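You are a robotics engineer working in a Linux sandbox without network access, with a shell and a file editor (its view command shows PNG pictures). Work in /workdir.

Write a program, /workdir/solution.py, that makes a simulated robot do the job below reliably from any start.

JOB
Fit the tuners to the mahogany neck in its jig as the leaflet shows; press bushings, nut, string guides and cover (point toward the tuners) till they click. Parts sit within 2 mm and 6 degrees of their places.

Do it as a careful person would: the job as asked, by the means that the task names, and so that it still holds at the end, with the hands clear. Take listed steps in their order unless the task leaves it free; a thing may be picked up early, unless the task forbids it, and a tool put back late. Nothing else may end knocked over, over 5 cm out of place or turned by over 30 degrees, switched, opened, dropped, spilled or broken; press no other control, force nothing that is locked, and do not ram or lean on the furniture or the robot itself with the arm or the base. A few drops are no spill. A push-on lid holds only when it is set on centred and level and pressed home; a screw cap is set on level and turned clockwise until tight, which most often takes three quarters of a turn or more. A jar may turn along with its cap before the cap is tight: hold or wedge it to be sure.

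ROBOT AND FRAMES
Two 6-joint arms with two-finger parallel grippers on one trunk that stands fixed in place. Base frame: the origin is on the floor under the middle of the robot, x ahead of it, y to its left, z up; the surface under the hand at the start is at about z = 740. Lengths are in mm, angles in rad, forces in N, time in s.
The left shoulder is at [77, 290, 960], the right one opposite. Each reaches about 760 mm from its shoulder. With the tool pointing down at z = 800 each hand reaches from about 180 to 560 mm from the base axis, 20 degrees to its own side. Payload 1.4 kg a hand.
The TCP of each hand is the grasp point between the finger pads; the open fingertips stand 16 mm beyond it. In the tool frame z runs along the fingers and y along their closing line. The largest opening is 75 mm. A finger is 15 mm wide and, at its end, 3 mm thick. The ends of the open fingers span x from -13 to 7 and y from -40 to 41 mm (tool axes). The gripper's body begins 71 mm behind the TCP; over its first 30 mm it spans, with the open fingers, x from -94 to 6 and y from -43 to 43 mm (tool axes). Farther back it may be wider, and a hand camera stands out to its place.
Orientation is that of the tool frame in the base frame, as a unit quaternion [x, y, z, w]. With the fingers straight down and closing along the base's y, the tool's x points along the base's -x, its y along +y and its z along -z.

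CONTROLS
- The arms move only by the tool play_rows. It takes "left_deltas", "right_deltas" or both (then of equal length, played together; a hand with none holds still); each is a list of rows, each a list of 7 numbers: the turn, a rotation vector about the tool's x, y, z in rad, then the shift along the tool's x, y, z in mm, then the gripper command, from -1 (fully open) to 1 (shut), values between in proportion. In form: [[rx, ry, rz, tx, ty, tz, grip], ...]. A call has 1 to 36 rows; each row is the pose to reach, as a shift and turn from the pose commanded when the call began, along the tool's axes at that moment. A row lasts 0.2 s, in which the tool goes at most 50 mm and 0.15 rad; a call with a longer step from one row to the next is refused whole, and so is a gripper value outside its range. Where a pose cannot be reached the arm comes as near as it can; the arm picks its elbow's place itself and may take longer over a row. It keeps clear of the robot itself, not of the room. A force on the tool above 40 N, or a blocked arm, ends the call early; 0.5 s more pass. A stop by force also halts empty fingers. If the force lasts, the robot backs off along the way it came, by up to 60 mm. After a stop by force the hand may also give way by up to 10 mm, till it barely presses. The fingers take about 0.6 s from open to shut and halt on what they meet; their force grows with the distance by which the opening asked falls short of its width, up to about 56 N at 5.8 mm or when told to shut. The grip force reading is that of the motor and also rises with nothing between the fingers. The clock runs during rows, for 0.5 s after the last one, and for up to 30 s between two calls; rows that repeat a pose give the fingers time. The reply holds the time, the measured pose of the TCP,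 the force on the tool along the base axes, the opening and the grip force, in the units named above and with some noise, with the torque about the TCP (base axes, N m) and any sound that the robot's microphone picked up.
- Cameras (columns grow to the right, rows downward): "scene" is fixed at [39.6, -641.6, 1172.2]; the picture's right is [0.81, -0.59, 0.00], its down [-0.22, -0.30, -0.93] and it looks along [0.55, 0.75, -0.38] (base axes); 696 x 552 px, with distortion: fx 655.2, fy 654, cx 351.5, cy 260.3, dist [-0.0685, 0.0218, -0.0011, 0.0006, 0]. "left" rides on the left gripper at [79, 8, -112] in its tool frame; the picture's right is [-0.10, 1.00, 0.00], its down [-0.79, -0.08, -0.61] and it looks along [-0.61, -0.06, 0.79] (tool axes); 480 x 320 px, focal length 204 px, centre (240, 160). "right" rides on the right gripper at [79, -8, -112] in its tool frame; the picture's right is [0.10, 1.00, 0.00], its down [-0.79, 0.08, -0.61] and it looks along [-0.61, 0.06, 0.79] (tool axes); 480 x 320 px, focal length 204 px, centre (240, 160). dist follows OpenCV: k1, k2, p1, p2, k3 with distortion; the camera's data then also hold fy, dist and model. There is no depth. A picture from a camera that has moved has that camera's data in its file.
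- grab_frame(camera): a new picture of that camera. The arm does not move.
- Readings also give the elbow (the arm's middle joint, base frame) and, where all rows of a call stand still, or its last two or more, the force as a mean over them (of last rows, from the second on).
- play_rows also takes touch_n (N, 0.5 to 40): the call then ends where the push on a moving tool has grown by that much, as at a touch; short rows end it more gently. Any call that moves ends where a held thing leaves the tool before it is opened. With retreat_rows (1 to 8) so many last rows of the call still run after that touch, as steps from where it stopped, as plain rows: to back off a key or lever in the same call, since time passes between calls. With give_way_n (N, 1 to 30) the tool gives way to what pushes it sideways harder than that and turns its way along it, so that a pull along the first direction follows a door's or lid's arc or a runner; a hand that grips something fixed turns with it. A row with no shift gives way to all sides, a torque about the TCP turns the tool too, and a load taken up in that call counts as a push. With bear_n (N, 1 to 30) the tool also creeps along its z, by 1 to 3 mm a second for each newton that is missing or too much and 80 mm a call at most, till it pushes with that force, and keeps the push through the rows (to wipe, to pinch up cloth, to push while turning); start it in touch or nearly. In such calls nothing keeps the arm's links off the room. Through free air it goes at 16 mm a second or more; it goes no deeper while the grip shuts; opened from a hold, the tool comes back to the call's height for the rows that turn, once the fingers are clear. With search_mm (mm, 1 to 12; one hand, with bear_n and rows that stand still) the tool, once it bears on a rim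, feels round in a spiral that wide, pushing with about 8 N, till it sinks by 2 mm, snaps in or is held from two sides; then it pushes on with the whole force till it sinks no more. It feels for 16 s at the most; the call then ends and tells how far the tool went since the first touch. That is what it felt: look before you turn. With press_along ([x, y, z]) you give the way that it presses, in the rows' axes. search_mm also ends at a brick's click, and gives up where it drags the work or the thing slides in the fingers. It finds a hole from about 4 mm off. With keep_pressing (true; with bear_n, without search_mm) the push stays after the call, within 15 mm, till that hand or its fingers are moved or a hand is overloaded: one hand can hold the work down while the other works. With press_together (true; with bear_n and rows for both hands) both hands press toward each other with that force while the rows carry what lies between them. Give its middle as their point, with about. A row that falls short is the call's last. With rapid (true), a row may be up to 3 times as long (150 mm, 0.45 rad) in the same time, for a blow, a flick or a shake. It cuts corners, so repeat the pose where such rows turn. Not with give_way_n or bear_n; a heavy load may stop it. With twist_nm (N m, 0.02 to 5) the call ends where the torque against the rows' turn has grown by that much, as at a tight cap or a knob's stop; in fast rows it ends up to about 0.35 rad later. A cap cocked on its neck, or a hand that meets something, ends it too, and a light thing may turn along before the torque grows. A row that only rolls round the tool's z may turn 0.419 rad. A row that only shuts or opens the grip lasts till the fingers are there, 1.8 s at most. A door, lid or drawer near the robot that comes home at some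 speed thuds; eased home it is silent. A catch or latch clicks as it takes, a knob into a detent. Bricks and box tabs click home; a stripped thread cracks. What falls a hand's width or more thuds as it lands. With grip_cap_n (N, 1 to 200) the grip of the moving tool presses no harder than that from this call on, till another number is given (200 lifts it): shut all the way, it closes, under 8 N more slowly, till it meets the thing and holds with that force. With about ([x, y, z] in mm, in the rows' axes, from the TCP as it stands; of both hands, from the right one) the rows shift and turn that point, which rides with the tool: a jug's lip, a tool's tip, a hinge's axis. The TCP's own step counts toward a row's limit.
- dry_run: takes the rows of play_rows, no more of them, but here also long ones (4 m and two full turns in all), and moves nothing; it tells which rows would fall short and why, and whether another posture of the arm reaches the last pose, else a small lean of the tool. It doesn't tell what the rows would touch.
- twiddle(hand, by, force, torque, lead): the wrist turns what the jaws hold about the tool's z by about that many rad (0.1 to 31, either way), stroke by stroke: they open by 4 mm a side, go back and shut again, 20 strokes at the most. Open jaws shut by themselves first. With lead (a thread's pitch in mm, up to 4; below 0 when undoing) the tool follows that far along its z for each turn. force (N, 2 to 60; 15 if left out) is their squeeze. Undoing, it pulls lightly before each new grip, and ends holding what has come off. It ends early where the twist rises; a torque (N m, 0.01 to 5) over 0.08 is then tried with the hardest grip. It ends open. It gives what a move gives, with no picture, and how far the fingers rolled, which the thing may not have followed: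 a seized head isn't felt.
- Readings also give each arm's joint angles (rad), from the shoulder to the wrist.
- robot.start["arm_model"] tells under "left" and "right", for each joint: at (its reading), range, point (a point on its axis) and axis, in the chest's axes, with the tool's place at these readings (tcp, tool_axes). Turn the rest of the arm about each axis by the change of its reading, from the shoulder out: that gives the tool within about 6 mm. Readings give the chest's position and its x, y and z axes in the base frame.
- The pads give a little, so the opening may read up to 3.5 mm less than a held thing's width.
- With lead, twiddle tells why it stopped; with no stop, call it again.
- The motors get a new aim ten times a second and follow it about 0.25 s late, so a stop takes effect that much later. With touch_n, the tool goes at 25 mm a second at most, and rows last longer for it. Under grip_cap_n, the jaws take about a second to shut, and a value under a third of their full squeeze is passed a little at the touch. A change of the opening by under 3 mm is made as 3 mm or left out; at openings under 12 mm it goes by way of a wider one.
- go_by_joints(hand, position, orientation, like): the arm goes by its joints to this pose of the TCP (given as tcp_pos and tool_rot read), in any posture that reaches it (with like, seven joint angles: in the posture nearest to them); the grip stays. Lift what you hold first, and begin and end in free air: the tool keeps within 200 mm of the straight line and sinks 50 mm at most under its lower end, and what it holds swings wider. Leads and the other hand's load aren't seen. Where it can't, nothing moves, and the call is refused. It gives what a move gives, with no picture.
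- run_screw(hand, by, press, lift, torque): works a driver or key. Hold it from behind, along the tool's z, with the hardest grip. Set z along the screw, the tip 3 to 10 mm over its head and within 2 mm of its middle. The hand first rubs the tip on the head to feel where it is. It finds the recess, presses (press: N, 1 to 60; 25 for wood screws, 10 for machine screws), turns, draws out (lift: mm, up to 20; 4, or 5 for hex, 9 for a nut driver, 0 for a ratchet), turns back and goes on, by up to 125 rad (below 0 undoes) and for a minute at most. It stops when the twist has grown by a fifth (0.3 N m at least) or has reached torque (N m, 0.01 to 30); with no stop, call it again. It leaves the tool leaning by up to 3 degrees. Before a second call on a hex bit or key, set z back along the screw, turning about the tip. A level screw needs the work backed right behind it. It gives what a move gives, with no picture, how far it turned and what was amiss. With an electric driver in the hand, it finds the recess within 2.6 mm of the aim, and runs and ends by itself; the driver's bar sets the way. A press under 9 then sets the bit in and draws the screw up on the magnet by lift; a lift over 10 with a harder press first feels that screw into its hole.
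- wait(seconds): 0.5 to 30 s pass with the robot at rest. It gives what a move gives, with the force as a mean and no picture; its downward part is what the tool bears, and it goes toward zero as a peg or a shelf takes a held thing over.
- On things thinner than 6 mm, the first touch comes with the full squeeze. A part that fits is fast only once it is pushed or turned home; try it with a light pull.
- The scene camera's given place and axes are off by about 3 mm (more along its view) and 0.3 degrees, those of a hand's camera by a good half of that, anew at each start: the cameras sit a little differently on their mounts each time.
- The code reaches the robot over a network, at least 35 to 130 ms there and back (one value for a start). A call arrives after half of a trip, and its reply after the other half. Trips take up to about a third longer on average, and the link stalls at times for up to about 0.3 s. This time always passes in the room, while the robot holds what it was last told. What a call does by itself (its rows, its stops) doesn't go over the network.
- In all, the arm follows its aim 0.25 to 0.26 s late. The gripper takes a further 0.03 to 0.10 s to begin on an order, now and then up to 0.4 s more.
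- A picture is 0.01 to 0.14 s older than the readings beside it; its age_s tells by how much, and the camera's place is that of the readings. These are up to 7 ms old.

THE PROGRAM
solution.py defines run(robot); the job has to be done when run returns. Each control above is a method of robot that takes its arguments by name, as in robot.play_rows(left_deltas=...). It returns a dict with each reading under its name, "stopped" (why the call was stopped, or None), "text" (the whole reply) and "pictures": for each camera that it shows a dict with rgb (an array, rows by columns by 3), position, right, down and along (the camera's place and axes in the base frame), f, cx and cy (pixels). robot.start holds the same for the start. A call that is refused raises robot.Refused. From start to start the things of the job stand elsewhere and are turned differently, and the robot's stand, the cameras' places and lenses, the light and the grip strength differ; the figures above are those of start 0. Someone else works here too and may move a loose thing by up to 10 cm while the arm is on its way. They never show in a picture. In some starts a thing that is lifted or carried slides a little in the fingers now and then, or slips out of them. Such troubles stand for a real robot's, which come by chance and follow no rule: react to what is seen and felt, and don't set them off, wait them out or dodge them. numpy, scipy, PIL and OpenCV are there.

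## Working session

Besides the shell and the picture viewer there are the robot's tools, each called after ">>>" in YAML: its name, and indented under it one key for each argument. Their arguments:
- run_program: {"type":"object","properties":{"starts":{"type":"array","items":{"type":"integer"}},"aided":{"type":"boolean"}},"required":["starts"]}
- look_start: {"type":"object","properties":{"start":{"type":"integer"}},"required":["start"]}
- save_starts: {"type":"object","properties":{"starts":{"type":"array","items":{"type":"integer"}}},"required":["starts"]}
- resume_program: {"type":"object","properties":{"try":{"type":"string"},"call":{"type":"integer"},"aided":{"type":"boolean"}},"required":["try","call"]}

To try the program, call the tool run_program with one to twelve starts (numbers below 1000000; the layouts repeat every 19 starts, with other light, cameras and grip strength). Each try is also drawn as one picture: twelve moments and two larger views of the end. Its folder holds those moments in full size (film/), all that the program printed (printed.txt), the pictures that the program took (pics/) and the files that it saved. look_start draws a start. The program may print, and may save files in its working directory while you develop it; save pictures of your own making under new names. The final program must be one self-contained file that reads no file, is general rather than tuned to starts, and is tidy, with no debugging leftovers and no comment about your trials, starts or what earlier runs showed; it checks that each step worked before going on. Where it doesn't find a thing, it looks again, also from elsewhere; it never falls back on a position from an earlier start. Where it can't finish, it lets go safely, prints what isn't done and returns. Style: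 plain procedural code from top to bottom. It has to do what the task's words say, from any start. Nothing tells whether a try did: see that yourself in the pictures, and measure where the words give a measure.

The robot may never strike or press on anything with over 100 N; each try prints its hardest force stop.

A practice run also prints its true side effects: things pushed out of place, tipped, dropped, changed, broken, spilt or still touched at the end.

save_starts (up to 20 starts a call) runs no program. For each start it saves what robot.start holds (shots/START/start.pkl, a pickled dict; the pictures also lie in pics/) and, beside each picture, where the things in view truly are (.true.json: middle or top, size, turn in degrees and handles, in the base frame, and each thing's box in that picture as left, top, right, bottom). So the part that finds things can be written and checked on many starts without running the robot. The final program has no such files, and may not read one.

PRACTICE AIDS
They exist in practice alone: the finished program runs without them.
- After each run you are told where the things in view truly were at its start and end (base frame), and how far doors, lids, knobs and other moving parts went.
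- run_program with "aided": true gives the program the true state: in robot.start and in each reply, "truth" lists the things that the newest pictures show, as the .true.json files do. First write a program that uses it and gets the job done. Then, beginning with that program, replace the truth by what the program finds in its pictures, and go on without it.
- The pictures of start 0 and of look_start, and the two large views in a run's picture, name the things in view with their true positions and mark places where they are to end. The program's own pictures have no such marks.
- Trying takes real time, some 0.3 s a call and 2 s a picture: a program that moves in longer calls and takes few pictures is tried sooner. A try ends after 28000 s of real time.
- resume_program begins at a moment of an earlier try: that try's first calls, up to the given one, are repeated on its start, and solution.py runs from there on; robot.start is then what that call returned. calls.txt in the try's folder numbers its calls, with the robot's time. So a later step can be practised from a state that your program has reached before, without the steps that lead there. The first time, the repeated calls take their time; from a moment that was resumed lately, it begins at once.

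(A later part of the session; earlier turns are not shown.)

```bash
cd /workdir && ls && wc -l src/*.py
```

```text
__pycache__
ba0.py
ba1.py
ba2.pkl
ba2.py
ba3.pkl
ba3.py
body48.pkl
build.py
crops.py
dev.py
dims.py
ed.py
exp_body.txt
exp_tuner.py
fing.py
fnd.py
km.pkl
km.py
km2.py
lib.py
mk.py
mont.py
nk.py
o1.txt
o2.txt
pics
plot.py
rec.py
runs
shots
show.py
simarm.py
solution.py
src
src_bak_044
src_bak_047
src_bak_051
start0
t.py
t10.py
t11.py
t12.py
t13.py
t14.py
t15.py
t16.py
t17.py
t18.py
t19.py
t2.py
t20.py
t21.py
t22.py
t23.py
t24.py
t25.py
t26.py
t27.py
t28.py
t3.py
t4.py
t5.py
t6.py
t7.py
t8.py
t8h.py
t9.py
util.py
v
   230 src/a_base.py
   135 src/b_views.py
   198 src/c_bench.py
   460 src/d_parts.py
   320 src/e_motion.py
   165 src/f_survey.py
   286 src/g_plan.py
   379 src/h_handle.py
    46 src/i_job.py
   182 src/j_neck.py
   127 src/k_fit.py
   102 src/z_run.py
  2630 total
```

```bash
cd /workdir && cat src/e_motion.py
```

```text
# ---------------------------------------------------------------- moving the arms

STIFFNESS = np.array([80, 80, 80, 10, 10, 10]) * 1e3  # of the joints, in N mm a rad
WINDUP_LIMITS = np.array([0.015, 0.015, 0.015, 0.04, 0.04, 0.04])
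TRUNK = np.array([(0, 0, 829), (148, 425, 27)])  # the middle and the half sizes of the shelf, in the base frame
# Balls that enclose the gripper: centre, radius, and the share of the opening by which each moves outward.
GRIPPER_BALLS = np.array([(87, 0, -126, 25, 0), (-21, 11, -71, 45, 0), (-52, 0, -150, 42, 0), (-101, 29, -50, 5, 0),
                          (0, 0, 3, 21, 0.5), (-15, -8, -35, 41, 0.5), (-82, 13, -67, 26, 0.5)])
PARKED = {"left": pose(pointing_down(0.6), (250, 500, 930)), "right": pose(pointing_down(-0.6), (250, -520, 930))}


def other(hand):
    return HANDS[hand == "left"]


def reach_cost(hand, tools):
    """How awkward these tool poses are for the arm; infinite where it can't take them."""
    angles = joint_angles(hand, shifted(tools, S.origin))
    offsets = S.state[ARM_STATE[hand]][:6]
    room = np.minimum(angles - offsets - LOWER, UPPER - angles + offsets).min(-1)
    cost = 5 * np.maximum(1.55 - angles[..., 2], 0) ** 2 + 12 * np.maximum(0.3 - room, 0) ** 2
    return np.where((room > 0.06) & (angles[..., 2] > 0.62), cost, np.inf)


def body_cost(tools, openings=25.0, margin=0.0):
    """A penalty for poses that bring the gripper near the shelf in front of the robot's shoulders."""
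    centres = GRIPPER_BALLS[:, :3] + np.reshape(openings, (-1, 1, 1)) * GRIPPER_BALLS[:, 4:] * Y
    points = apply(shifted(tools, S.origin), np.concatenate([centres, centres * [1, -1, 1]], 1))
    beyond = abs(points - TRUNK[0]) - TRUNK[1]
    room = (length(np.maximum(beyond, 0)) + np.minimum(beyond.max(-1), 0) - np.tile(GRIPPER_BALLS[:, 3], 2)).min(-1) - margin
    return np.where(room > -2, (np.maximum(14 - room, 0) / 6) ** 2, np.inf)


def with_lag(hand, reading, angles, lag):
    """The command that lies ahead of a reading by these joint angles, and by those that bear the load."""
    axes, points, frame = joint_axes(hand, angles)
    strain = np.cross(axes, reading[:3, 3] - points)[:, 2] * S.arm[hand].load / STIFFNESS
    return joint_axes(hand, angles + lag + strain)[2] @ inverse(frame) @ reading


def relax(hand):
    """Takes the arm's command to be just what it reads."""
    arm = S.arm[hand]
    arm.lag, arm.windup, arm.command = np.zeros(6), np.zeros(6), arm.reading


def command_of(hand):
    """The command that rows have to start from, so that it can't creep far ahead of a tool that is held back."""
    arm = S.arm[hand]
    expected = with_lag(hand, arm.reading, arm.angles, arm.lag + arm.windup)
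    if arm.load or arm.command is None:
        arm.command = expected
    surplus = twist_between(expected, arm.command)
    return twisted(expected, surplus * (1 - 9 / max(length(surplus * [100, 100, 100, 1, 1, 1]), 9)))


def rows_for(hand, start, commands):
    steps = inverse(start) @ np.array(commands)
    turns = turn_of(steps)
    for before, vector in zip(turns, turns[1:]):
        if length(vector - before) > np.pi:
            vector -= 2 * np.pi * unit(vector)
    return np.c_[turns, steps[:, :3, 3], np.full(len(steps), S.arm[hand].grip)].tolist()


def play(hand, rows, **options):
    """Plays rows, and notices when a part leaves the fingers."""
    steps = np.vstack([np.r_[np.zeros(6), rows[0][6]], rows])
    splits = np.maximum(length(np.diff(steps[:, :3], axis=0)) / 0.14, length(np.diff(steps[:, 3:6], axis=0)) / 45).astype(int) + 1
    rows = np.vstack([np.linspace(before, row, count + 1)[1:] for before, row, count in zip(steps, steps[1:], splits)])[:36]
    reply = call("play_rows", **{hand + "_deltas": rows.tolist()}, **options)
    take_readings(reply)
    if reply["stopped"]:
        relax(hand)
    elif "out of reach" in reply["text"] or S.arm[hand].command is None:
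        S.arm[hand].command = None
    else:
        S.arm[hand].command = S.arm[hand].command @ pose(turn(rows[-1, :3]), rows[-1, 3:6])
    for each in HANDS:
        check_grip(each)
    return reply


def check_grip(hand):
    arm = S.arm[hand]
    if arm.held and not max(arm.held.width - 4.5, 2.5) < arm.width < arm.held.width + 2.5:
        note("lost", width=arm.width, at=tool_pose(hand)[:3, 3])
        kind, arm.held, arm.load = arm.held.kind, None, 0.0
        S.missed_at = None if kind == "neck" else tool_pose(hand)[:3, 3]
        raise Setback(f"the {kind} isn't in the fingers as it should be")


def friction_band(angles):
    """How far each joint trails its command while it turns; the shoulder's friction grows with its load."""
    spread = UPPER_ARM * np.sin(angles[1]) + FOREARM * np.sin(angles[1] + angles[2] - ELBOW_BEND)
    return np.array([0.004, 0.004 + 2.4e-5 * spread, 0.0085, 0.0065, 0.006, 0.005])


def follow(hand, readings, **options):
    """Leads the arm through these readings, allowing for the friction in its joints.

    arm.lag tells where each joint's command stands in the band within which the joint sticks,
    and arm.windup how far it has gone beyond that while the tool was held up.
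    """
    arm = S.arm[hand]
    path = joint_angles(hand, np.array([arm.reading, *readings]))
    path = np.where(np.isnan(path), arm.angles, path)
    start, commands = command_of(hand), []
    for reading, before, angles in zip(readings, path, path[1:]):
        pull = np.clip(abs(angles - before) / 0.001 - 0.3, 0, 1)
        arm.lag = arm.lag + pull * (np.sign(angles - before) * friction_band(angles) - arm.lag)
        commands.append(with_lag(hand, reading, angles, arm.lag))
    arm.windup = np.zeros(6)
    return play(hand, rows_for(hand, start, commands), **options)


def jacobian(hand, point):
    """The twist about a point of the tool that each joint makes."""
    arm = S.arm[hand]
    axes, points, _ = joint_axes(hand, arm.angles)
    lever = (arm.reading @ np.r_[point, 1])[:3] - points
    return np.c_[axes, np.cross(axes, lever)].T


def nudge(hand, tool, point, stiffness, pace=3.0):
    """A small move that brings a point of the tool to its place, at the cost of a slight turn.

    Turning a joint backward is unsure, so joints that would have to are left out where others can do the job.
    """
    arm, now = S.arm[hand], tool_pose(hand)
    miss = twist_between(now @ pose(position=point), tool @ pose(position=point))
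    weights = np.r_[stiffness, 1, 1, 1]
    slopes, band = jacobian(hand, point) * weights[:, None], friction_band(arm.angles)
    best = (np.inf, None)
    for used in np.ndindex((2,) * 6):
        active = slopes * used
        step = np.linalg.solve(active.T @ active + 400 * np.eye(6), active.T @ (weights * miss))
        doubt = (0.14 * abs(np.sign(step) * band - arm.lag) + 0.0003) * used
        cost = np.sum((weights * miss - active @ step) ** 2) + np.sum((slopes * doubt) ** 2) + 400 * step @ step
        best = min(best, (cost, step), key=lambda option: option[0])
    step, start, angles = best[1], arm.reading, arm.angles
    edge = np.where(step != 0, np.sign(step) * band, arm.lag)
    lag = arm.lag + 0.8 * (edge - arm.lag)
    count, kept = int(length(miss[3:]) / pace) + 1, np.clip(arm.windup, -WINDUP_LIMITS, WINDUP_LIMITS) * (miss[5] < 0.5)
    commands = [with_lag(hand, start, angles, lag + kept + step * (k + 1) / count) for k in range(count)]
    reply = play(hand, rows_for(hand, command_of(hand), commands))
    moved = arm.angles - angles
    note("nudge", ask=(step * 1e3).round().astype(int).tolist(), got=(moved * 1e3).round().astype(int).tolist(), surplus=twist_between(with_lag(hand, arm.reading, arm.angles, edge), arm.reading if arm.command is None else arm.command))
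    if not reply["stopped"]:
        ahead = lag + step - moved
        arm.lag = np.where((moved * step > 0) & (abs(moved) > 0.0015), edge, np.clip(ahead, -band, band))
        held_up = slopes[5] @ (moved - step) > min(1.0, -0.6 * miss[5]) and miss[5] < -0.5
        arm.windup = (kept + ahead - arm.lag) * held_up
    return reply


def press(hand, point, forces):
    """Pushes straight down through a point of the tool, harder each time, until something clicks.

    Each joint is wound up by just the torque that it has to bear, so that the soft wrist doesn't fold.
    """
    arm = S.arm[hand]
    start, angles, strain = arm.reading, arm.angles, -jacobian(hand, point)[5] / STIFFNESS
    command = command_of(hand)
    for force in forces:
        target = with_lag(hand, start, angles, arm.lag + force * strain)
        reply = play(hand, rows_for(hand, command, straight(command, target, 6) + [target] * 2))
        command = target
        note("press", force=force, read=arm.force, moved=twist_between(start @ pose(position=point), arm.reading @ pose(position=point)))
        if S.clicks > 0 or reply["stopped"]:
            break
    if not reply["stopped"]:
        play(hand, rows_for(hand, command, straight(command, start, 10)))
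    arm.lag, arm.windup = np.zeros(6), np.zeros(6)


def bear(hand, load):
    """Winds the joints up to carry this weight."""
    arm = S.arm[hand]
    before = with_lag(hand, arm.reading, arm.angles, arm.lag)
    arm.load, arm.command = load, None
    play(hand, rows_for(hand, before, straight(before, with_lag(hand, arm.reading, arm.angles, arm.lag), 3)))


def straight(start, end, pace):
    twist = twist_between(start, end)
    count = int(max(length(twist[3:]) / pace, length(twist[:3]) / min(0.1, pace / 100))) + 1
    return [twisted(start, twist * k / count) for k in range(1, count + 1)]


def glide(hand, tool, pace=20.0, **options):
    """Moves the tool straight to a pose, at so many mm a row."""
    readings = straight(S.arm[hand].reading, reading_for(hand, tool), pace)
    for first in range(0, len(readings), 36):
        reply = follow(hand, readings[first:first + 36], **options)
        if reply["stopped"]:
            break
    return reply


def miss_of(hand, tool, point=12 * Z):
    """How far a point of the tool is from where it would be in this pose."""
    return (tool @ np.r_[point, 1] - tool_pose(hand) @ np.r_[point, 1])[:3]


def settle(hand, tool, across, along, tries, point=12 * Z, pace=3.0, lever=0.0):
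    """Nudges the tool until its point is so near its place, sideways and in height; a swing counts as at this lever."""
    def is_near():
        miss = miss_of(hand, tool, point)
        note("settle", miss=miss, across=across, q3=S.arm[hand].angles[2], swing=twist_between(tool_pose(hand), tool)[2] / DEG)
        return np.hypot(length(miss[:2]), lever * twist_between(tool_pose(hand), tool)[2]) < across and abs(miss[2]) < along

    for _ in range(tries):
        if is_near() or nudge(hand, tool, point, [70, 70, max(70, 2 * lever)], pace)["stopped"]:
            break
    return is_near()


def clear_height():
    """The height at which the tool, with what it holds, passes over all that is on the bench."""
    kinds = [arm.held.kind for arm in S.arm.values() if arm.held]
    return 895.0 if "neck" in kinds else 838.0 if kinds and not kinds[0].endswith("tuner") else 850.0


def rise(hand):
    """Lifts the tool, drawing it toward the shoulder where the arm is too short."""
    tool = tool_pose(hand)
    if tool[2, 3] < clear_height() - 8:
        glide(hand, above(hand, tool, clear_height()))


def above(hand, tool, height):
    """The nearest pose at this height over a tool pose that the arm can take."""
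    inward = unit((np.array([60, 300 * SIDE[hand], 0]) - S.origin - tool[:3, 3]) * [1, 1, 0])
    lifted = shifted(tool, Z * max(height - tool[2, 3], 0))
    options = np.array([twisted(lifted, np.r_[np.cross(Z, inward) * lean, inward * back])
                        for back in (0, 10, 25, 50) for lean in (0, 0.1, 0.2, 0.35)])
    return options[np.argmin(np.minimum(reach_cost(hand, options) + 0.3 * body_cost(options, S.arm[hand].width), 50) + 0.3 * np.arange(len(options)))]


def sweep(hand, tool, pace=30.0):
    """Swings the arm through free air by its joints, never lower than on a straight line."""
    arm, goal = S.arm[hand], reading_for(hand, tool)
    start, end = arm.angles, joint_angles(hand, goal)
    if np.isnan(end).any():
        raise Setback(f"a place is out of the {hand} arm's reach")
    shares = np.linspace(0, 1, 41)
    path = np.array([joint_axes(hand, start + share * (end - start))[2] for share in shares])
    misfit = twist_between(path[0], arm.reading), twist_between(path[-1], goal)
    path = np.array([twisted(step, (1 - share) * misfit[0] + share * misfit[1]) for step, share in zip(path, shares)])
    path[:, 2, 3] = np.maximum(path[:, 2, 3], np.linspace(path[0, 2, 3], path[-1, 2, 3], 41))
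    effort = np.maximum(length(np.diff(path[:, :3, 3], axis=0)) / pace, length(turn_of(inverse(path[:-1]) @ path[1:])) / (pace / 260))
    effort = np.r_[0, np.cumsum(effort + 1e-9)]
    count = int(effort[-1]) + 1
    places = np.interp(np.arange(1, count + 1) * effort[-1] / count, effort, np.arange(41))
    readings = [twisted(path[k], (place - k) * twist_between(path[k], path[k + 1]))
                for place, k in zip(places, np.minimum(places.astype(int), 39))]
    for first in range(0, count, 24):
        if follow(hand, readings[first:first + 24])["stopped"]:
            raise Setback(f"the {hand} arm was stopped on its way")
    arm.command = None


def park(hand):
    if length(S.arm[hand].reading[:3, 3] - PARKED[hand][:3, 3]) > 60 and not S.arm[hand].held:
        rise(hand)
        sweep(hand, shifted(PARKED[hand], -S.origin))


def travel(hand, tool, slack=10.0):
    """Takes the tool up, across and down to within so much of a pose, with the other arm out of the way."""
    park(other(hand))
    S.active = hand
    rise(hand)
    sweep(hand, above(hand, tool, clear_height()))
    for _ in range(2):
        if length(miss_of(hand, tool)) > 5 and glide(hand, tool)["stopped"]:
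            raise Setback(f"the {hand} hand was stopped")
    if length(miss_of(hand, tool)) > slack:
        raise Setback(f"the {hand} hand didn't get to its place")


def can_reach(hand, tools):
    """Asks the robot whether the arm gets through these poses without meeting the robot's body, and notes if it doesn't."""
    arm, readings = S.arm[hand], [reading_for(hand, tool) for tool in tools]
    end = joint_angles(hand, readings[0])
    if not np.isnan(end).any():
        park(other(hand))
        way = np.array([joint_axes(hand, angles)[2] for angles in np.linspace(arm.angles, end, 6)[1:-1]])
        way[:, 2, 3] = np.maximum(way[:, 2, 3], np.linspace(arm.reading[2, 3], readings[0][2, 3], 6)[1:-1])
        if "fall short" not in call("dry_run", **{hand + "_deltas": rows_for(hand, command_of(hand), [*way, *readings])})["text"]:
            return True
    arm.refused.append(tools[-1])
    return False


def set_fingers(hand, width, **options):
    """Opens or shuts the fingers to a width; 0 shuts them with force."""
    S.arm[hand].grip = float(np.clip(1 - width / 37.5, -1, 1))
    return play(hand, [[0, 0, 0, 0, 0, 0, S.arm[hand].grip]] * 2, **options)


def viewpoint(hand, target, distance, yaw=None, steepness=18 * DEG):
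    """A tool pose from which the camera sees the target from this far, well ahead of the fingers."""
    outward = target + S.origin - [60, 300 * SIDE[hand], 0]
    wanted = np.arctan2(outward[1], outward[0]) if yaw is None else yaw
    options, costs = [], []
    for swing in np.arange(-90, 91, 15) * DEG:
        for pitch in np.arange(-20, 41, 10) * DEG:
            rotation = pointing_down(wanted + swing, pitch)
            sight = rotation @ [-np.sin(steepness), 0, np.cos(steepness)]
            options.append(pose(rotation, target - distance * sight - rotation @ S.arm[hand].mount[:3, 3]))
            costs.append(abs(swing) + 2 * abs(pitch))
    options = np.array(options)
    options[:, 2, 3] = np.maximum(options[:, 2, 3], 825)
    nearness = np.maximum(170 - (options @ S.arm[hand].mount)[:, 0, 3] - S.origin[0], 0) / 20
    costs = costs + reach_cost(hand, options) + body_cost(options, S.arm[hand].width, 10) + nearness
    return options[np.argmin(costs)], np.min(costs)
```

```bash
cd /workdir && cat src/k_fit.py
```

```text
# ---------------------------------------------------------------- the push fits

def note_neck_in_place():
    """Drops the landmarks that the neck now hides, and takes the tuners to stand in its holes."""
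    S.marks = S.marks[(S.marks[:, 16] != list(BODY_STATE).index("jig")) | (S.marks[:, 2] <= 760)]
    for part in S.parts:
        if part.fitted:
            x, y = min(POSTS, key=lambda post: length(part.frame[:2, 3] - on_neck(*post, 0)[:2, 3]))
            part.frame[:2, 3] = on_neck(x, y, 0)[:2, 3]
    S.clicks = 0


def on_neck(x, y, z):
    return S.body["neck"] @ pose(position=(x, y, z))


# For each push fit: how far above home the part first meets its place, how far above home it is let go
# (0 if it is pressed home while held), the height of the face to press on, and the fingers' opening for that.
FITS = {"bushing": Record(rim=18.2, release=4.5, face=9.0, opening=9.0),
        "nut": Record(rim=5.7, release=1.2, face=9.5, opening=0.0),
        "cover": Record(rim=6.1, release=2.2, face=8.9, opening=0.0),
        "guide": Record(rim=6.4, release=0.0, face=15.7, opening=0.0)}
RIDGE = 2.9  # so far above home the nut stands on the ridge before its slot
FORCES = (5, 10, 15, 20, 24, 28, 31, 34)


def press_home(part):
    """Presses on a part that stands in its place until it clicks, with the hand turned another way each time."""
    fit, tried = FITS[part.kind], []
    for _ in range(8):
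        map_obstacles(part)
        local = inverse(S.body["neck"]) @ part.frame
        tools, tips = pressing_poses((part.frame @ [0, 0, fit.face, 1])[:3])
        costs = {hand: pose_cost(hand, tools, fit.opening, 0) - 0.5 * (hand == S.active) for hand in HANDS}
        for hand, tool in tried:
            costs[hand] += 1.5 * np.exp(-(length(tools[:, :3, 0] - tool[:3, 0]) / 0.6) ** 2)
        hand = min(HANDS, key=lambda each: costs[each].min())
        tool, edge = tools[costs[hand].argmin()], tips[costs[hand].argmin()]
        tried.append((hand, tool))
        note("pressplan", hand=hand, cost=costs[hand].min(), yaw=costs[hand].argmin() // 8 * 10, pitch=costs[hand].argmin() % 8 * 5 + 5)
        S.arm[hand].grip = 1 - 25 / 37.5
        travel(hand, shifted(tool, 24 * Z))
        set_fingers(hand, fit.opening)
        settle(hand, shifted(tool, 12 * Z), 1.5, 2, 3, edge, pace=5)
        look(hand)
        tool = shifted(tool, (S.body["neck"] @ local - part.frame)[:3, 3])
        for _ in range(3):
            settle(hand, shifted(tool, 3.5 * Z), 0.7, 1.5, 4, edge)
            settle(hand, tool, 0, 0, 1, edge)
            if length(miss_of(hand, tool, edge)[:2]) < 1.1:
                break
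        note("touch", part=part, miss=miss_of(hand, tool, edge))
        press(hand, edge, FORCES)
        glide(hand, shifted(tool, 22 * Z), 6)
        set_fingers(hand, 25)
        jolt()
        if S.clicks > 0:
            return
    part.fitted, part.lodged = False, True
    raise Setback(f"the {part.kind} doesn't click")


def jolt():
    """Allows that a press has shifted the neck and the jig a little."""
    for name in ("neck", "jig"):
        disturb(name, [0, 0, 0.001, 0.4, 0.4, 0], 240 * Y)


def slide_into_slot(hand, goal):
    """Lands the held nut on the ridge and slides it against the end of the fingerboard, where it drops into its slot."""
    along = S.body["neck"][:3, 1]
    for tap in range(12):
        aim = twisted(goal, np.r_[0, 0, 0.5 * DEG * np.sqrt(tap) * np.sin(2.4 * tap), 0, 0, 0])
        if tap and tap % 4 == 0:
            bring(hand, shifted(goal, (RIDGE + 9) * Z - 2.3 * along), 2, 2, 2)
            see_held(hand)
        bring(hand, shifted(aim, (RIDGE + 2) * Z - 2.3 * along), 0.8, 1.0, 4)
        landed = bear_down(hand, shifted(aim, -2.3 * along), RIDGE - 3.5)[2]
        for push, drop in ((1, 1), (1.5, 3), (0.3, 3)):
            off = bear_down(hand, shifted(aim, push * along), landed - drop)
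            note("slide", landed=landed, off=off + push * along, swing=twist_between(goal, tool_pose(hand) @ S.arm[hand].held.frame)[:3] / DEG)
        if off[2] < min(landed - 1.2, RIDGE - 0.3) or off[2] < RIDGE - 2.2 or S.clicks > 0:
            return
    raise Setback("the nut won't go into its slot")


def insert(kind, place):
    """Brings a loose part to its place on the neck and lets it go there, pressed home if the grip allows."""
    fit = FITS[kind]
    hand = fetch(kind, shifted(on_neck(*place), fit.release * Z))
    goal = hold_over(hand, equal_goals(kind, shifted(on_neck(*place), fit.release * Z)), fit.rim - fit.release + 7)
    goal = pose(goal[:3, :3], on_neck(*place)[:3, 3])
    if kind == "nut":
        slide_into_slot(hand, goal)
    else:
        lower_into(hand, goal, fit.rim, fit.release)
    bring(hand, shifted(goal, fit.release * Z), 3, 1.5, 2)
    if not fit.release and S.clicks < 1:
        note("inhand", part=Record(kind=kind, frame=tool_pose(hand) @ S.arm[hand].held.frame))
        press(hand, (S.arm[hand].held.frame @ [0, 0, fit.face / 2, 1])[:3], FORCES)
    jolt()
    return let_go(hand)


def fit_part(kind, place):
    """Puts a part in its place on the neck and presses it until it clicks.

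    A part that has clicked is fast in the neck and is not touched again.
    """
    if S.clicks < 1:
        part = found_in_place(kind, on_neck(*place), 3.5) or insert(kind, place)
    if S.clicks < 1:
        confirm(part, on_neck(*place), 3.0, 2.2, -1.5, 4.5, 10 * DEG)
        press_home(part)
    part = enter(kind, on_neck(*place))
    part.fitted = True
    drop_covered_marks(part)
    S.clicks = 0


def drop_covered_marks(part):
    """Drops the neck's landmarks under a fitted part."""
    hull = apply(inverse(S.body["neck"]) @ part.frame, S.shapes[part.kind].hull)[:, :2]
    covered = np.all((S.marks[:, :2] > hull.min(0) - 1.5) & (S.marks[:, :2] < hull.max(0) + 1.5), 1)
    S.marks = S.marks[~(covered & (S.marks[:, 16] == list(BODY_STATE).index("neck")))]
```

```bash
cd /workdir && cat src/h_handle.py
```

```text
# ---------------------------------------------------------------- looking closely

def landmarks_in(cameras):
    """Roughly how many landmarks each of these cameras would have near by in its picture."""
    frames = np.array([S.body[name] for name in BODY_STATE])[S.marks[::6, 16].astype(int)]
    local = apply(inverse(cameras), apply(frames, S.marks[::6, None, :3])[:, 0])
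    x, y, depth = np.moveaxis(local, -1, 0)
    return np.sum((abs(x) < 1.1 * depth) & (y > -0.75 * depth) & (y < 0.2 * depth) & (depth < 300), 1)


def close_views(spot, radius, count=2, hands=HANDS):
    """Looks at a spot from near by, each time from another side."""
    choices = np.array([(yaw, pitch, distance) for yaw in np.arange(0, 360, 20) * DEG
                        for pitch in np.array([-10, 8, 22, 34]) * DEG for distance in (115, 135, 160, 190, 230) if distance > 3.5 * radius])
    rotations = np.array([pointing_down(yaw, pitch) for yaw, pitch, _ in choices])
    sights = rotations @ [-np.sin(0.24), 0, np.cos(0.24)]
    line = spot - sights[:, None] * np.arange(12, 90, 3.0)[:, None]
    over_shelf = spot + S.origin + sights * (SHELF[2] - spot[2]) / sights[:, 2:]
    blocked = 4 * np.any(ground_at(line) > line[..., 2] - 3, 1) + 12 * np.all(abs(over_shelf[:, :2]) < SHELF[:2] + radius / 2, 1)
    tools, costs = {}, {}
    for hand in hands:
        tools[hand] = pose(rotations, spot - sights * choices[:, 2:] - rotations @ S.arm[hand].mount[:3, 3])
        costs[hand] = (0.4 * reach_cost(hand, tools[hand]) + body_cost(tools[hand], S.arm[hand].width, 10) + choices[:, 2] / 50 + blocked
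                       + 2 * abs(choices[:, 1] - 0.4) + clash_cost(shifted(tools[hand], -14 * Z), S.arm[hand].width)
                       + 3 * np.exp(-landmarks_in(tools[hand] @ S.arm[hand].mount) / 10))
    views = []
    for _ in range(count + 3):
        hand = min(hands, key=lambda each: costs[each].min() - 1.0 * (each == S.active))
        k = costs[hand].argmin()
        if len(views) == count or costs[hand][k] == np.inf:
            break
        for each in hands:
            costs[each] += 3 * np.exp(-(length(sights - sights[k]) / 0.55) ** 2)
        costs[hand][k] = np.inf
        if can_reach(hand, [tools[hand][k]]):
            travel(hand, tools[hand][k], np.inf)
            views.append(look(hand))
    if not views:
        raise Setback("no camera gets near")
    return views


def look_closer(part):
    """Replaces a loose part by what close views show there; gives the nearest such part, or None, and the views."""
    map_obstacles()
    model, spot = S.shapes[part.kind], middle_of(part)
    part.inspected = True
    views = close_views(apply(part.frame, model.hull).mean(0), model.radius)
    S.parts.remove(part)
    area = [(spot[k] - model.radius - 8, spot[k] + model.radius + 8) for k in (0, 1)]
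    found = find_parts(views, area, S.parts)
    S.parts += found
    note("inspect", views=views, part=part, found=found)
    nearest = min(found, key=lambda each: length(middle_of(each) - spot), default=None)
    if nearest:
        nearest.inspected, nearest.tries, nearest.failed = True, part.tries, part.failed
    return nearest, views


def inspect(part):
    """Makes sure of a loose part's pose before it is gripped."""
    seen, views = look_closer(part)
    if seen is None or seen.kind != part.kind:
        S.missed_at = middle_of(part)
        raise Setback(f"the {part.kind} isn't where it was")
    if seen.kind == "nut":
        find_nut_top(seen, views)
    if not S.shapes[seen.kind].spins:
        seen.frame = upright_spin(seen.frame)
    return seen


def refit(kind, views, frame, modes, steps=np.zeros((0, 6))):
    """Fits a part near an expected pose, starting from that pose and from these twists of it.

    The modes are the twists by which the pose may be off.
    """
    model = S.shapes[kind]
    prior, hub = inverse(modes.T @ modes), apply(frame, np.array([model.weight], float))[0]
    twists = np.vstack([np.zeros(6), steps])
    frames = refine(model, views, np.array([twisted(frame, twist, hub) for twist in twists]), prior, False, (2.0, 1.4, 1.0, 0.8))
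    score, colour, edges = appraise(model, views, frames)
    k = np.argmax(score - 0.012 * abs(score.max()) * np.sqrt(np.sum(twists @ prior * twists, 1)))
    return Record(kind=kind, frame=frames[k], score=score[k], colour=colour[k], edges=edges[k])


def star(*sizes):
    """Twists of these sizes along each of the six axes, either way."""
    steps = np.vstack([np.diag(size) for size in sizes])
    return np.vstack([steps, -steps])[np.tile(steps.any(1), 2)]


def is_there(seen):
    return seen.colour + 2 * seen.edges > 0.45 and seen.edges > 0.12 and seen.colour > -0.15


def measure(kind, goal, rise, count):
    """How a part sits that should be at a goal, or up to so far above it; None if it isn't to be seen there."""
    model = S.shapes[kind]
    map_obstacles()
    views = close_views(apply(goal, model.hull).mean(0), model.radius, count)
    steps = np.vstack([star([0.2, 0.2, 0, 1.5, 1.5, 0]) + np.r_[np.zeros(5), lift] for lift in (0, rise)] + [np.r_[np.zeros(5), rise / 2]])
    seen = refit(kind, views, goal, np.diag([0.1, 0.1, 0.1, 2, 2, 3]), steps)
    note("measure", views=views, part=seen, off=twist_between(goal, seen.frame))
    return seen.frame if is_there(seen) else None


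def slot_signs(frame, view):
    """How much darker a nut in this pose is where its string slots would be than between them; negative if no darker."""
    sight = unit(apply(inverse(frame), view.camera[None, :3, 3])[0] - [0, 0, 9.5])
    bands = [(np.linspace((0, -1.7, 9.5), (0, 1.7, 9.5), 8), sight[2]),
             (np.linspace((0, 2.25, 8.1), (0, 2.25, 9.9), 8) * [1, np.sign(sight[1]), 1], abs(sight[1]))]
    places = np.linspace(-1, 1, 5)[:, None, None] + np.arange(-17.5, 18, 3.5)[:, None] + np.linspace(-0.6, 0.6, 5)
    signs = 0.0
    for band, facing in bands:
        pixels = project(view.camera, (band + places[..., None, None] * X) @ frame[:3, :3].T + frame[:3, 3])[0]
        if facing > 0.2 and not sample(view.mask, pixels, cv2.INTER_NEAREST).any():
            light = sample(view.rgb.mean(2), pixels, cv2.INTER_CUBIC)
            light = light.mean(3).min(2) / light.max()
            signs += facing * (np.mean(light[:, 1::2] - (light[:, :-1:2] + light[:, 2::2]) / 2, 1).max() - 0.05)
    return signs


def find_nut_top(nut, views):
    """Settles which long edge of the nut is its top, with more views if these leave it in doubt."""
    flipped = nut.frame @ pose(turn(np.pi * X), 9.5 * Z)
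    lead = sum(slot_signs(nut.frame, view) - slot_signs(flipped, view) for view in views)
    note("slots", lead=lead)
    if abs(lead) < 0.12:
        lead += sum(slot_signs(nut.frame, view) - slot_signs(flipped, view) for view in close_views(middle_of(nut), 22, 5))
        note("slots", lead=lead)
    if lead < 0:
        nut.frame = flipped


# ---------------------------------------------------------------- picking up and setting down

def approach_of(tool):
    """The way up that keeps a part between the open fingers."""
    return unit(Z - tool[:3, 1] * tool[2, 1])


def squeezed(kind, frame, grip):
    """A part's pose in the tool frame once the pads have lined it up as the grip intends."""
    closing = grip[:3, 1]
    wanted = frame[:3, :3].T @ Y
    closing = unit(wanted * [1, 1, 0]) if kind not in ("nut", "cover") else closing
    centre = apply(frame, grip[None, :3, 3] + 12 * grip[:3, 2])[0]
    frame = twisted(frame, np.r_[np.cross(frame[:3, :3] @ closing, Y), 0, 0, 0], centre)
    return shifted(frame, Y * (inverse(grip)[1, 3] - frame[1, 3]))


def feasible_move(part, goal, detour):
    """The best move for a part among those that the robot says it can make, or None."""
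    map_obstacles(part)
    for _ in range(8):
        move = plan_move(part, goal, detour)
        if move.cost == np.inf:
            break
        tool = part.frame @ move.grip
        part.failed.append((move.hand, tool))
        set_fingers(move.hand, move.width + OPENING)
        if can_reach(move.hand, [shifted(tool, 25 * approach_of(tool)), tool]):
            return move
    return None


def drag(part):
    """Bears lightly on a part that the fingers can't get round, and drags it into the open."""
    cost, hand, tool, tip, way = plan_drag(part)
    if cost == np.inf:
        raise Setback(f"no arm gets at the {part.kind}")
    note("drag", cost=cost, hand=hand, way=way, part=part)
    set_fingers(hand, 0)
    travel(hand, shifted(tool, 20 * Z))
    look(hand)
    for height in (10, 4, 0):
        settle(hand, shifted(tool, height * Z), 1.2, 1.2, 3, tip)
    bear(hand, -3.0)
    glide(hand, shifted(tool_pose(hand), way + 4 * unit(way)), 3)
    bear(hand, 0.0)
    glide(hand, shifted(tool, way + 25 * Z), 8)
    set_fingers(hand, 25)
    part.frame, part.failed = shifted(part.frame, 0.7 * way), []


def pick(part, move, goal):
    hand, arm = move.hand, S.arm[move.hand]
    tool = part.frame @ move.grip
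    way, height = approach_of(tool), 28 if part.kind.endswith("tuner") or part.lodged else 17
    travel(hand, shifted(tool, (height + 4) * way))
    settle(hand, shifted(tool, height * way), 2.5, 3, 2, pace=6)
    view = look(hand)
    seen = refit(part.kind, [view], part.frame, np.diag([0.01, 0.01, 0.02, 1, 1, 0.1]), star([0, 0, 0, 2, 2, 0]))
    note("before", view=view, part=seen, change=twist_between(part.frame, seen.frame))
    part.lodged = False
    if not is_there(seen):
        raise Setback(f"the {part.kind} isn't where it was")
    tool = seen.frame @ move.grip
    settle(hand, shifted(tool, (height - 7) * way), 1.5, 3, 3, pace=5)
    for _ in range(3):
        settle(hand, shifted(tool, 4 * way), 1.3, 2, 3, pace=5)
        if settle(hand, tool, 1.7, 0.8, 3):
            break
    set_fingers(hand, 0)
    reached = tool_pose(hand)
    note("shut", miss=twist_between(tool, reached), width=arm.width)
    frame = squeezed(part.kind, inverse(reached) @ seen.frame, move.grip)
    arm.held = Record(kind=part.kind, frame=frame, width=move.width, source=reached, goal=goal)
    check_grip(hand)
    S.parts.remove(part)
    glide(hand, shifted(reached, 25 * way), 8)


def see_held(hand):
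    """Corrects where the held part sits in the fingers: it mostly creeps a little, and now and then it slides."""
    view, held, tool = look(hand), S.arm[hand].held, tool_pose(hand)
    frame = tool @ held.frame
    hub, (x, y, z) = apply(frame, np.array([S.shapes[held.kind].weight], float))[0], tool[:3, :3].T
    swing = np.r_[y, np.cross(y, hub - tool[:3, 3] - 12 * z)]
    spin = np.r_[frame[:3, 2], np.cross(frame[:3, 2], hub - frame[:3, 3])] * held.kind.endswith("tuner")
    modes = np.array([swing, spin, np.r_[0, 0, 0, x], np.r_[0, 0, 0, z]])
    crept, slid = (refit(held.kind, [view], frame, np.vstack([modes * sizes, np.diag([0.008] * 3 + [0.25] * 3)]),
                         np.vstack([modes * sizes * share for share in (-1.5, -0.7, 0.7, 1.5)]))
                   for sizes in np.array([[0.012, 0.06, 0.8, 0.8], [0.2, 0.15, 3, 3]])[..., None])
    seen = slid if slid.edges > max(crept.edges + 0.15, 0.36) and slid.score > crept.score else crept
    note("held", view=view, part=seen, change=twist_between(frame, seen.frame), slid=seen is slid, other=(round(crept.edges, 2), round(slid.edges, 2)))
    if seen.edges > 0.27 and is_there(seen):
        held.frame = inverse(tool) @ seen.frame
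        if seen is slid and seen.frame[:3, 2] @ frame[:3, 2] < np.cos(5 * DEG):
            raise Setback(f"the {held.kind} has slid in the fingers")


def hover(hand, frame, height):
    """Brings the held part so high over a pose, and looks how it sits in the fingers."""
    tool = frame @ inverse(S.arm[hand].held.frame)
    travel(hand, shifted(tool, (height + 6) * Z))
    settle(hand, shifted(tool, height * Z), 2, 2, 2, pace=6)
    see_held(hand)


def hold_over(hand, goals, height):
    """Brings the held part over the handiest of these goals, and gives that goal."""
    held = S.arm[hand].held
    map_obstacles()
    tools = goals @ inverse(held.frame)
    costs = np.min([pose_cost(hand, shifted(tools, lift * Z), held.width + OPENING) + 2 * lift for lift in (0.5, 1.5, 3)], 0)
    for k in np.argsort(costs)[:4]:
        if costs[k] < np.inf and can_reach(hand, [shifted(tools[k], height * Z), tools[k]]):
            hover(hand, goals[k], height)
            return goals[k]
    raise Setback(f"the {held.kind} can't be brought to its place in this grip")


def bring(hand, frame, across, along, tries):
    """Nudges the held part to a pose, minding its foot most; gives how far the foot is then off."""
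    held = S.arm[hand].held
    tool, foot = frame @ inverse(held.frame), held.frame[:3, 3]
    settle(hand, tool, across, along, tries, foot, lever=S.shapes[held.kind].lever)
    return -miss_of(hand, tool, foot)


def bear_down(hand, frame, height):
    """Nudges the held part once toward this height over a pose; gives how far from that pose its foot then is."""
    return bring(hand, shifted(frame, height * Z), 0, 0, 1) + height * Z


def lower_into(hand, goal, rim, floor):
    """Lowers the held part into a recess whose rim and floor would stop it so far above a goal.

    As long as it lands on the rim, it is lifted and tried a little farther off.
    """
    rims, inside = [rim - 0.4], rim - min(3.2, 0.55 * (rim - floor))
    for tap in range(28):
        stray = 0.5 * np.sqrt(max(tap % 7 * (1 + tap // 7) - 1, 0))
        aim = twisted(goal, stray * np.r_[0, 0, np.sin(1.7 * tap) * 1.2 * DEG, np.cos(2.4 * tap), np.sin(2.4 * tap), 0])
        if tap and tap % 7 == 0:
            bring(hand, shifted(goal, (rim + 7) * Z), 2, 2, 2)
            see_held(hand)
        if bring(hand, shifted(aim, (rim + 1.8) * Z), 0.7, 1.0, 4)[2] < -3.3:
            return
        off = bear_down(hand, aim, rim - 5)
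        note("tap", stray=stray, off=off)
        if off[2] < np.median(rims) - 0.8:
            off = bear_down(hand, shifted(aim, off * [1, 1, 0]), max(rim - 6, floor - 1))
            note("sink", z=off[2])
        if off[2] < inside or S.clicks > 0:
            return
        rims.append(off[2])
    raise Setback(f"the {S.arm[hand].held.kind} won't go into its place")


def let_go(hand):
    """Opens the fingers a little and lifts them clear."""
    arm, tool = S.arm[hand], tool_pose(hand)
    held, arm.held = arm.held, None
    S.parts.append(new_part(held.kind, tool @ held.frame, edges=1.0))
    set_fingers(hand, max(held.width + OPENING, 13))
    glide(hand, shifted(tool, 30 * approach_of(tool)), 6)
    return S.parts[-1]


def set_aside(hand):
    """Sets the held part down where it can be gripped afresh, or else where it was taken from."""
    held = S.arm[hand].held
    map_obstacles()
    finishing = {each: finishing_costs(each, held.kind, held.goal) for each in HANDS}
    for _ in range(4):
        _, tool, cost = staging(hand, held.kind, inverse(held.frame)[None], np.array([held.width + OPENING]), np.zeros(1), held.goal, finishing)
        if cost < np.inf and can_reach(hand, [shifted(tool, 12 * Z), tool]):
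            frame = tool @ held.frame
            break
    else:
        frame = held.source @ held.frame
        frame = shifted(frame, np.clip(resting_lift(S.shapes[held.kind], frame), 0, 3) * Z)
    hover(hand, frame, 12)
    bring(hand, shifted(frame, 4 * Z), 2, 1.5, 2)
    bring(hand, shifted(frame, -0.3 * Z), 2.5, 0.8, 2)
    note("aside", off=twist_between(frame, tool_pose(hand) @ held.frame), part=Record(kind=held.kind, frame=frame))
    return let_go(hand)


def fetch(kind, goal):
    """Gets a loose part of this kind into a hand, in a grip that serves to bring it to the goal."""
    if not loose_parts(kind):
        raise Setback(f"no loose {kind} is in sight")
    part = min(loose_parts(kind), key=lambda each: (length(middle_of(each) - goal[:3, 3]) + 300 * each.tries
                                                    + 600 * (each.edges < 0.3) - 1e4 * each.lodged))
    for detour in (3.5, 5, 7, 10, 14, 20):
        part.tries += 1
        part = part if part.lodged else inspect(part)
        move, stuck = feasible_move(part, goal, detour), part.lodged
        note("plan", move=move)
        if move is None and stuck:
            raise Setback(f"the {kind} is stuck where no arm gets at it")
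        if move is None:
            drag(part)
            continue
        pick(part, move, goal)
        if move.direct and not stuck:
            return move.hand
        part = set_aside(move.hand)
    raise Setback(f"the {kind} won't come to hand")


def sits_well(frame, goal, round_part, across, low, high, lean):
    """Whether a pose is so near a goal: sideways, in height and in its turn."""
    off = twist_between(goal, frame)
    return length(off[3:5]) < across and low < off[5] < high and length(off[:2]) < lean and (round_part or abs(off[2]) < lean)


def enter(kind, frame):
    """Lists a part at this pose, in the stead of whatever was thought to be there."""
    part = new_part(kind, frame, edges=1.0)
    S.parts = [each for each in S.parts if (each.fitted and each.kind != kind) or distance_to(part, middle_of(each)) > 2.5] + [part]
    return part


def found_in_place(kind, goal, rise):
    """After a setback: the part that has come to stand at a goal all the same, or None."""
    if not S.setbacks or any(part.lodged for part in S.parts):
        return None
    frame = measure(kind, goal, rise, 2)
    if frame is None or not sits_well(frame, goal, not S.shapes[kind].spins, 2.5, -2, rise, 9 * DEG):
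        return None
    return enter(kind, frame)


def confirm(part, goal, rise, *limits):
    """Looks whether a part is in its place, and once more if it doesn't seem so; if not, it counts as loose again."""
    for count in (2, 4):
        frame = measure(part.kind, goal, rise, count)
        part.fitted = frame is not None and sits_well(frame, goal, not S.shapes[part.kind].spins, *limits)
        part.frame, part.lodged = part.frame if frame is None else frame, frame is not None and not part.fitted
        if part.fitted:
            return
    raise Setback(f"the {part.kind} doesn't sit in its place")
```

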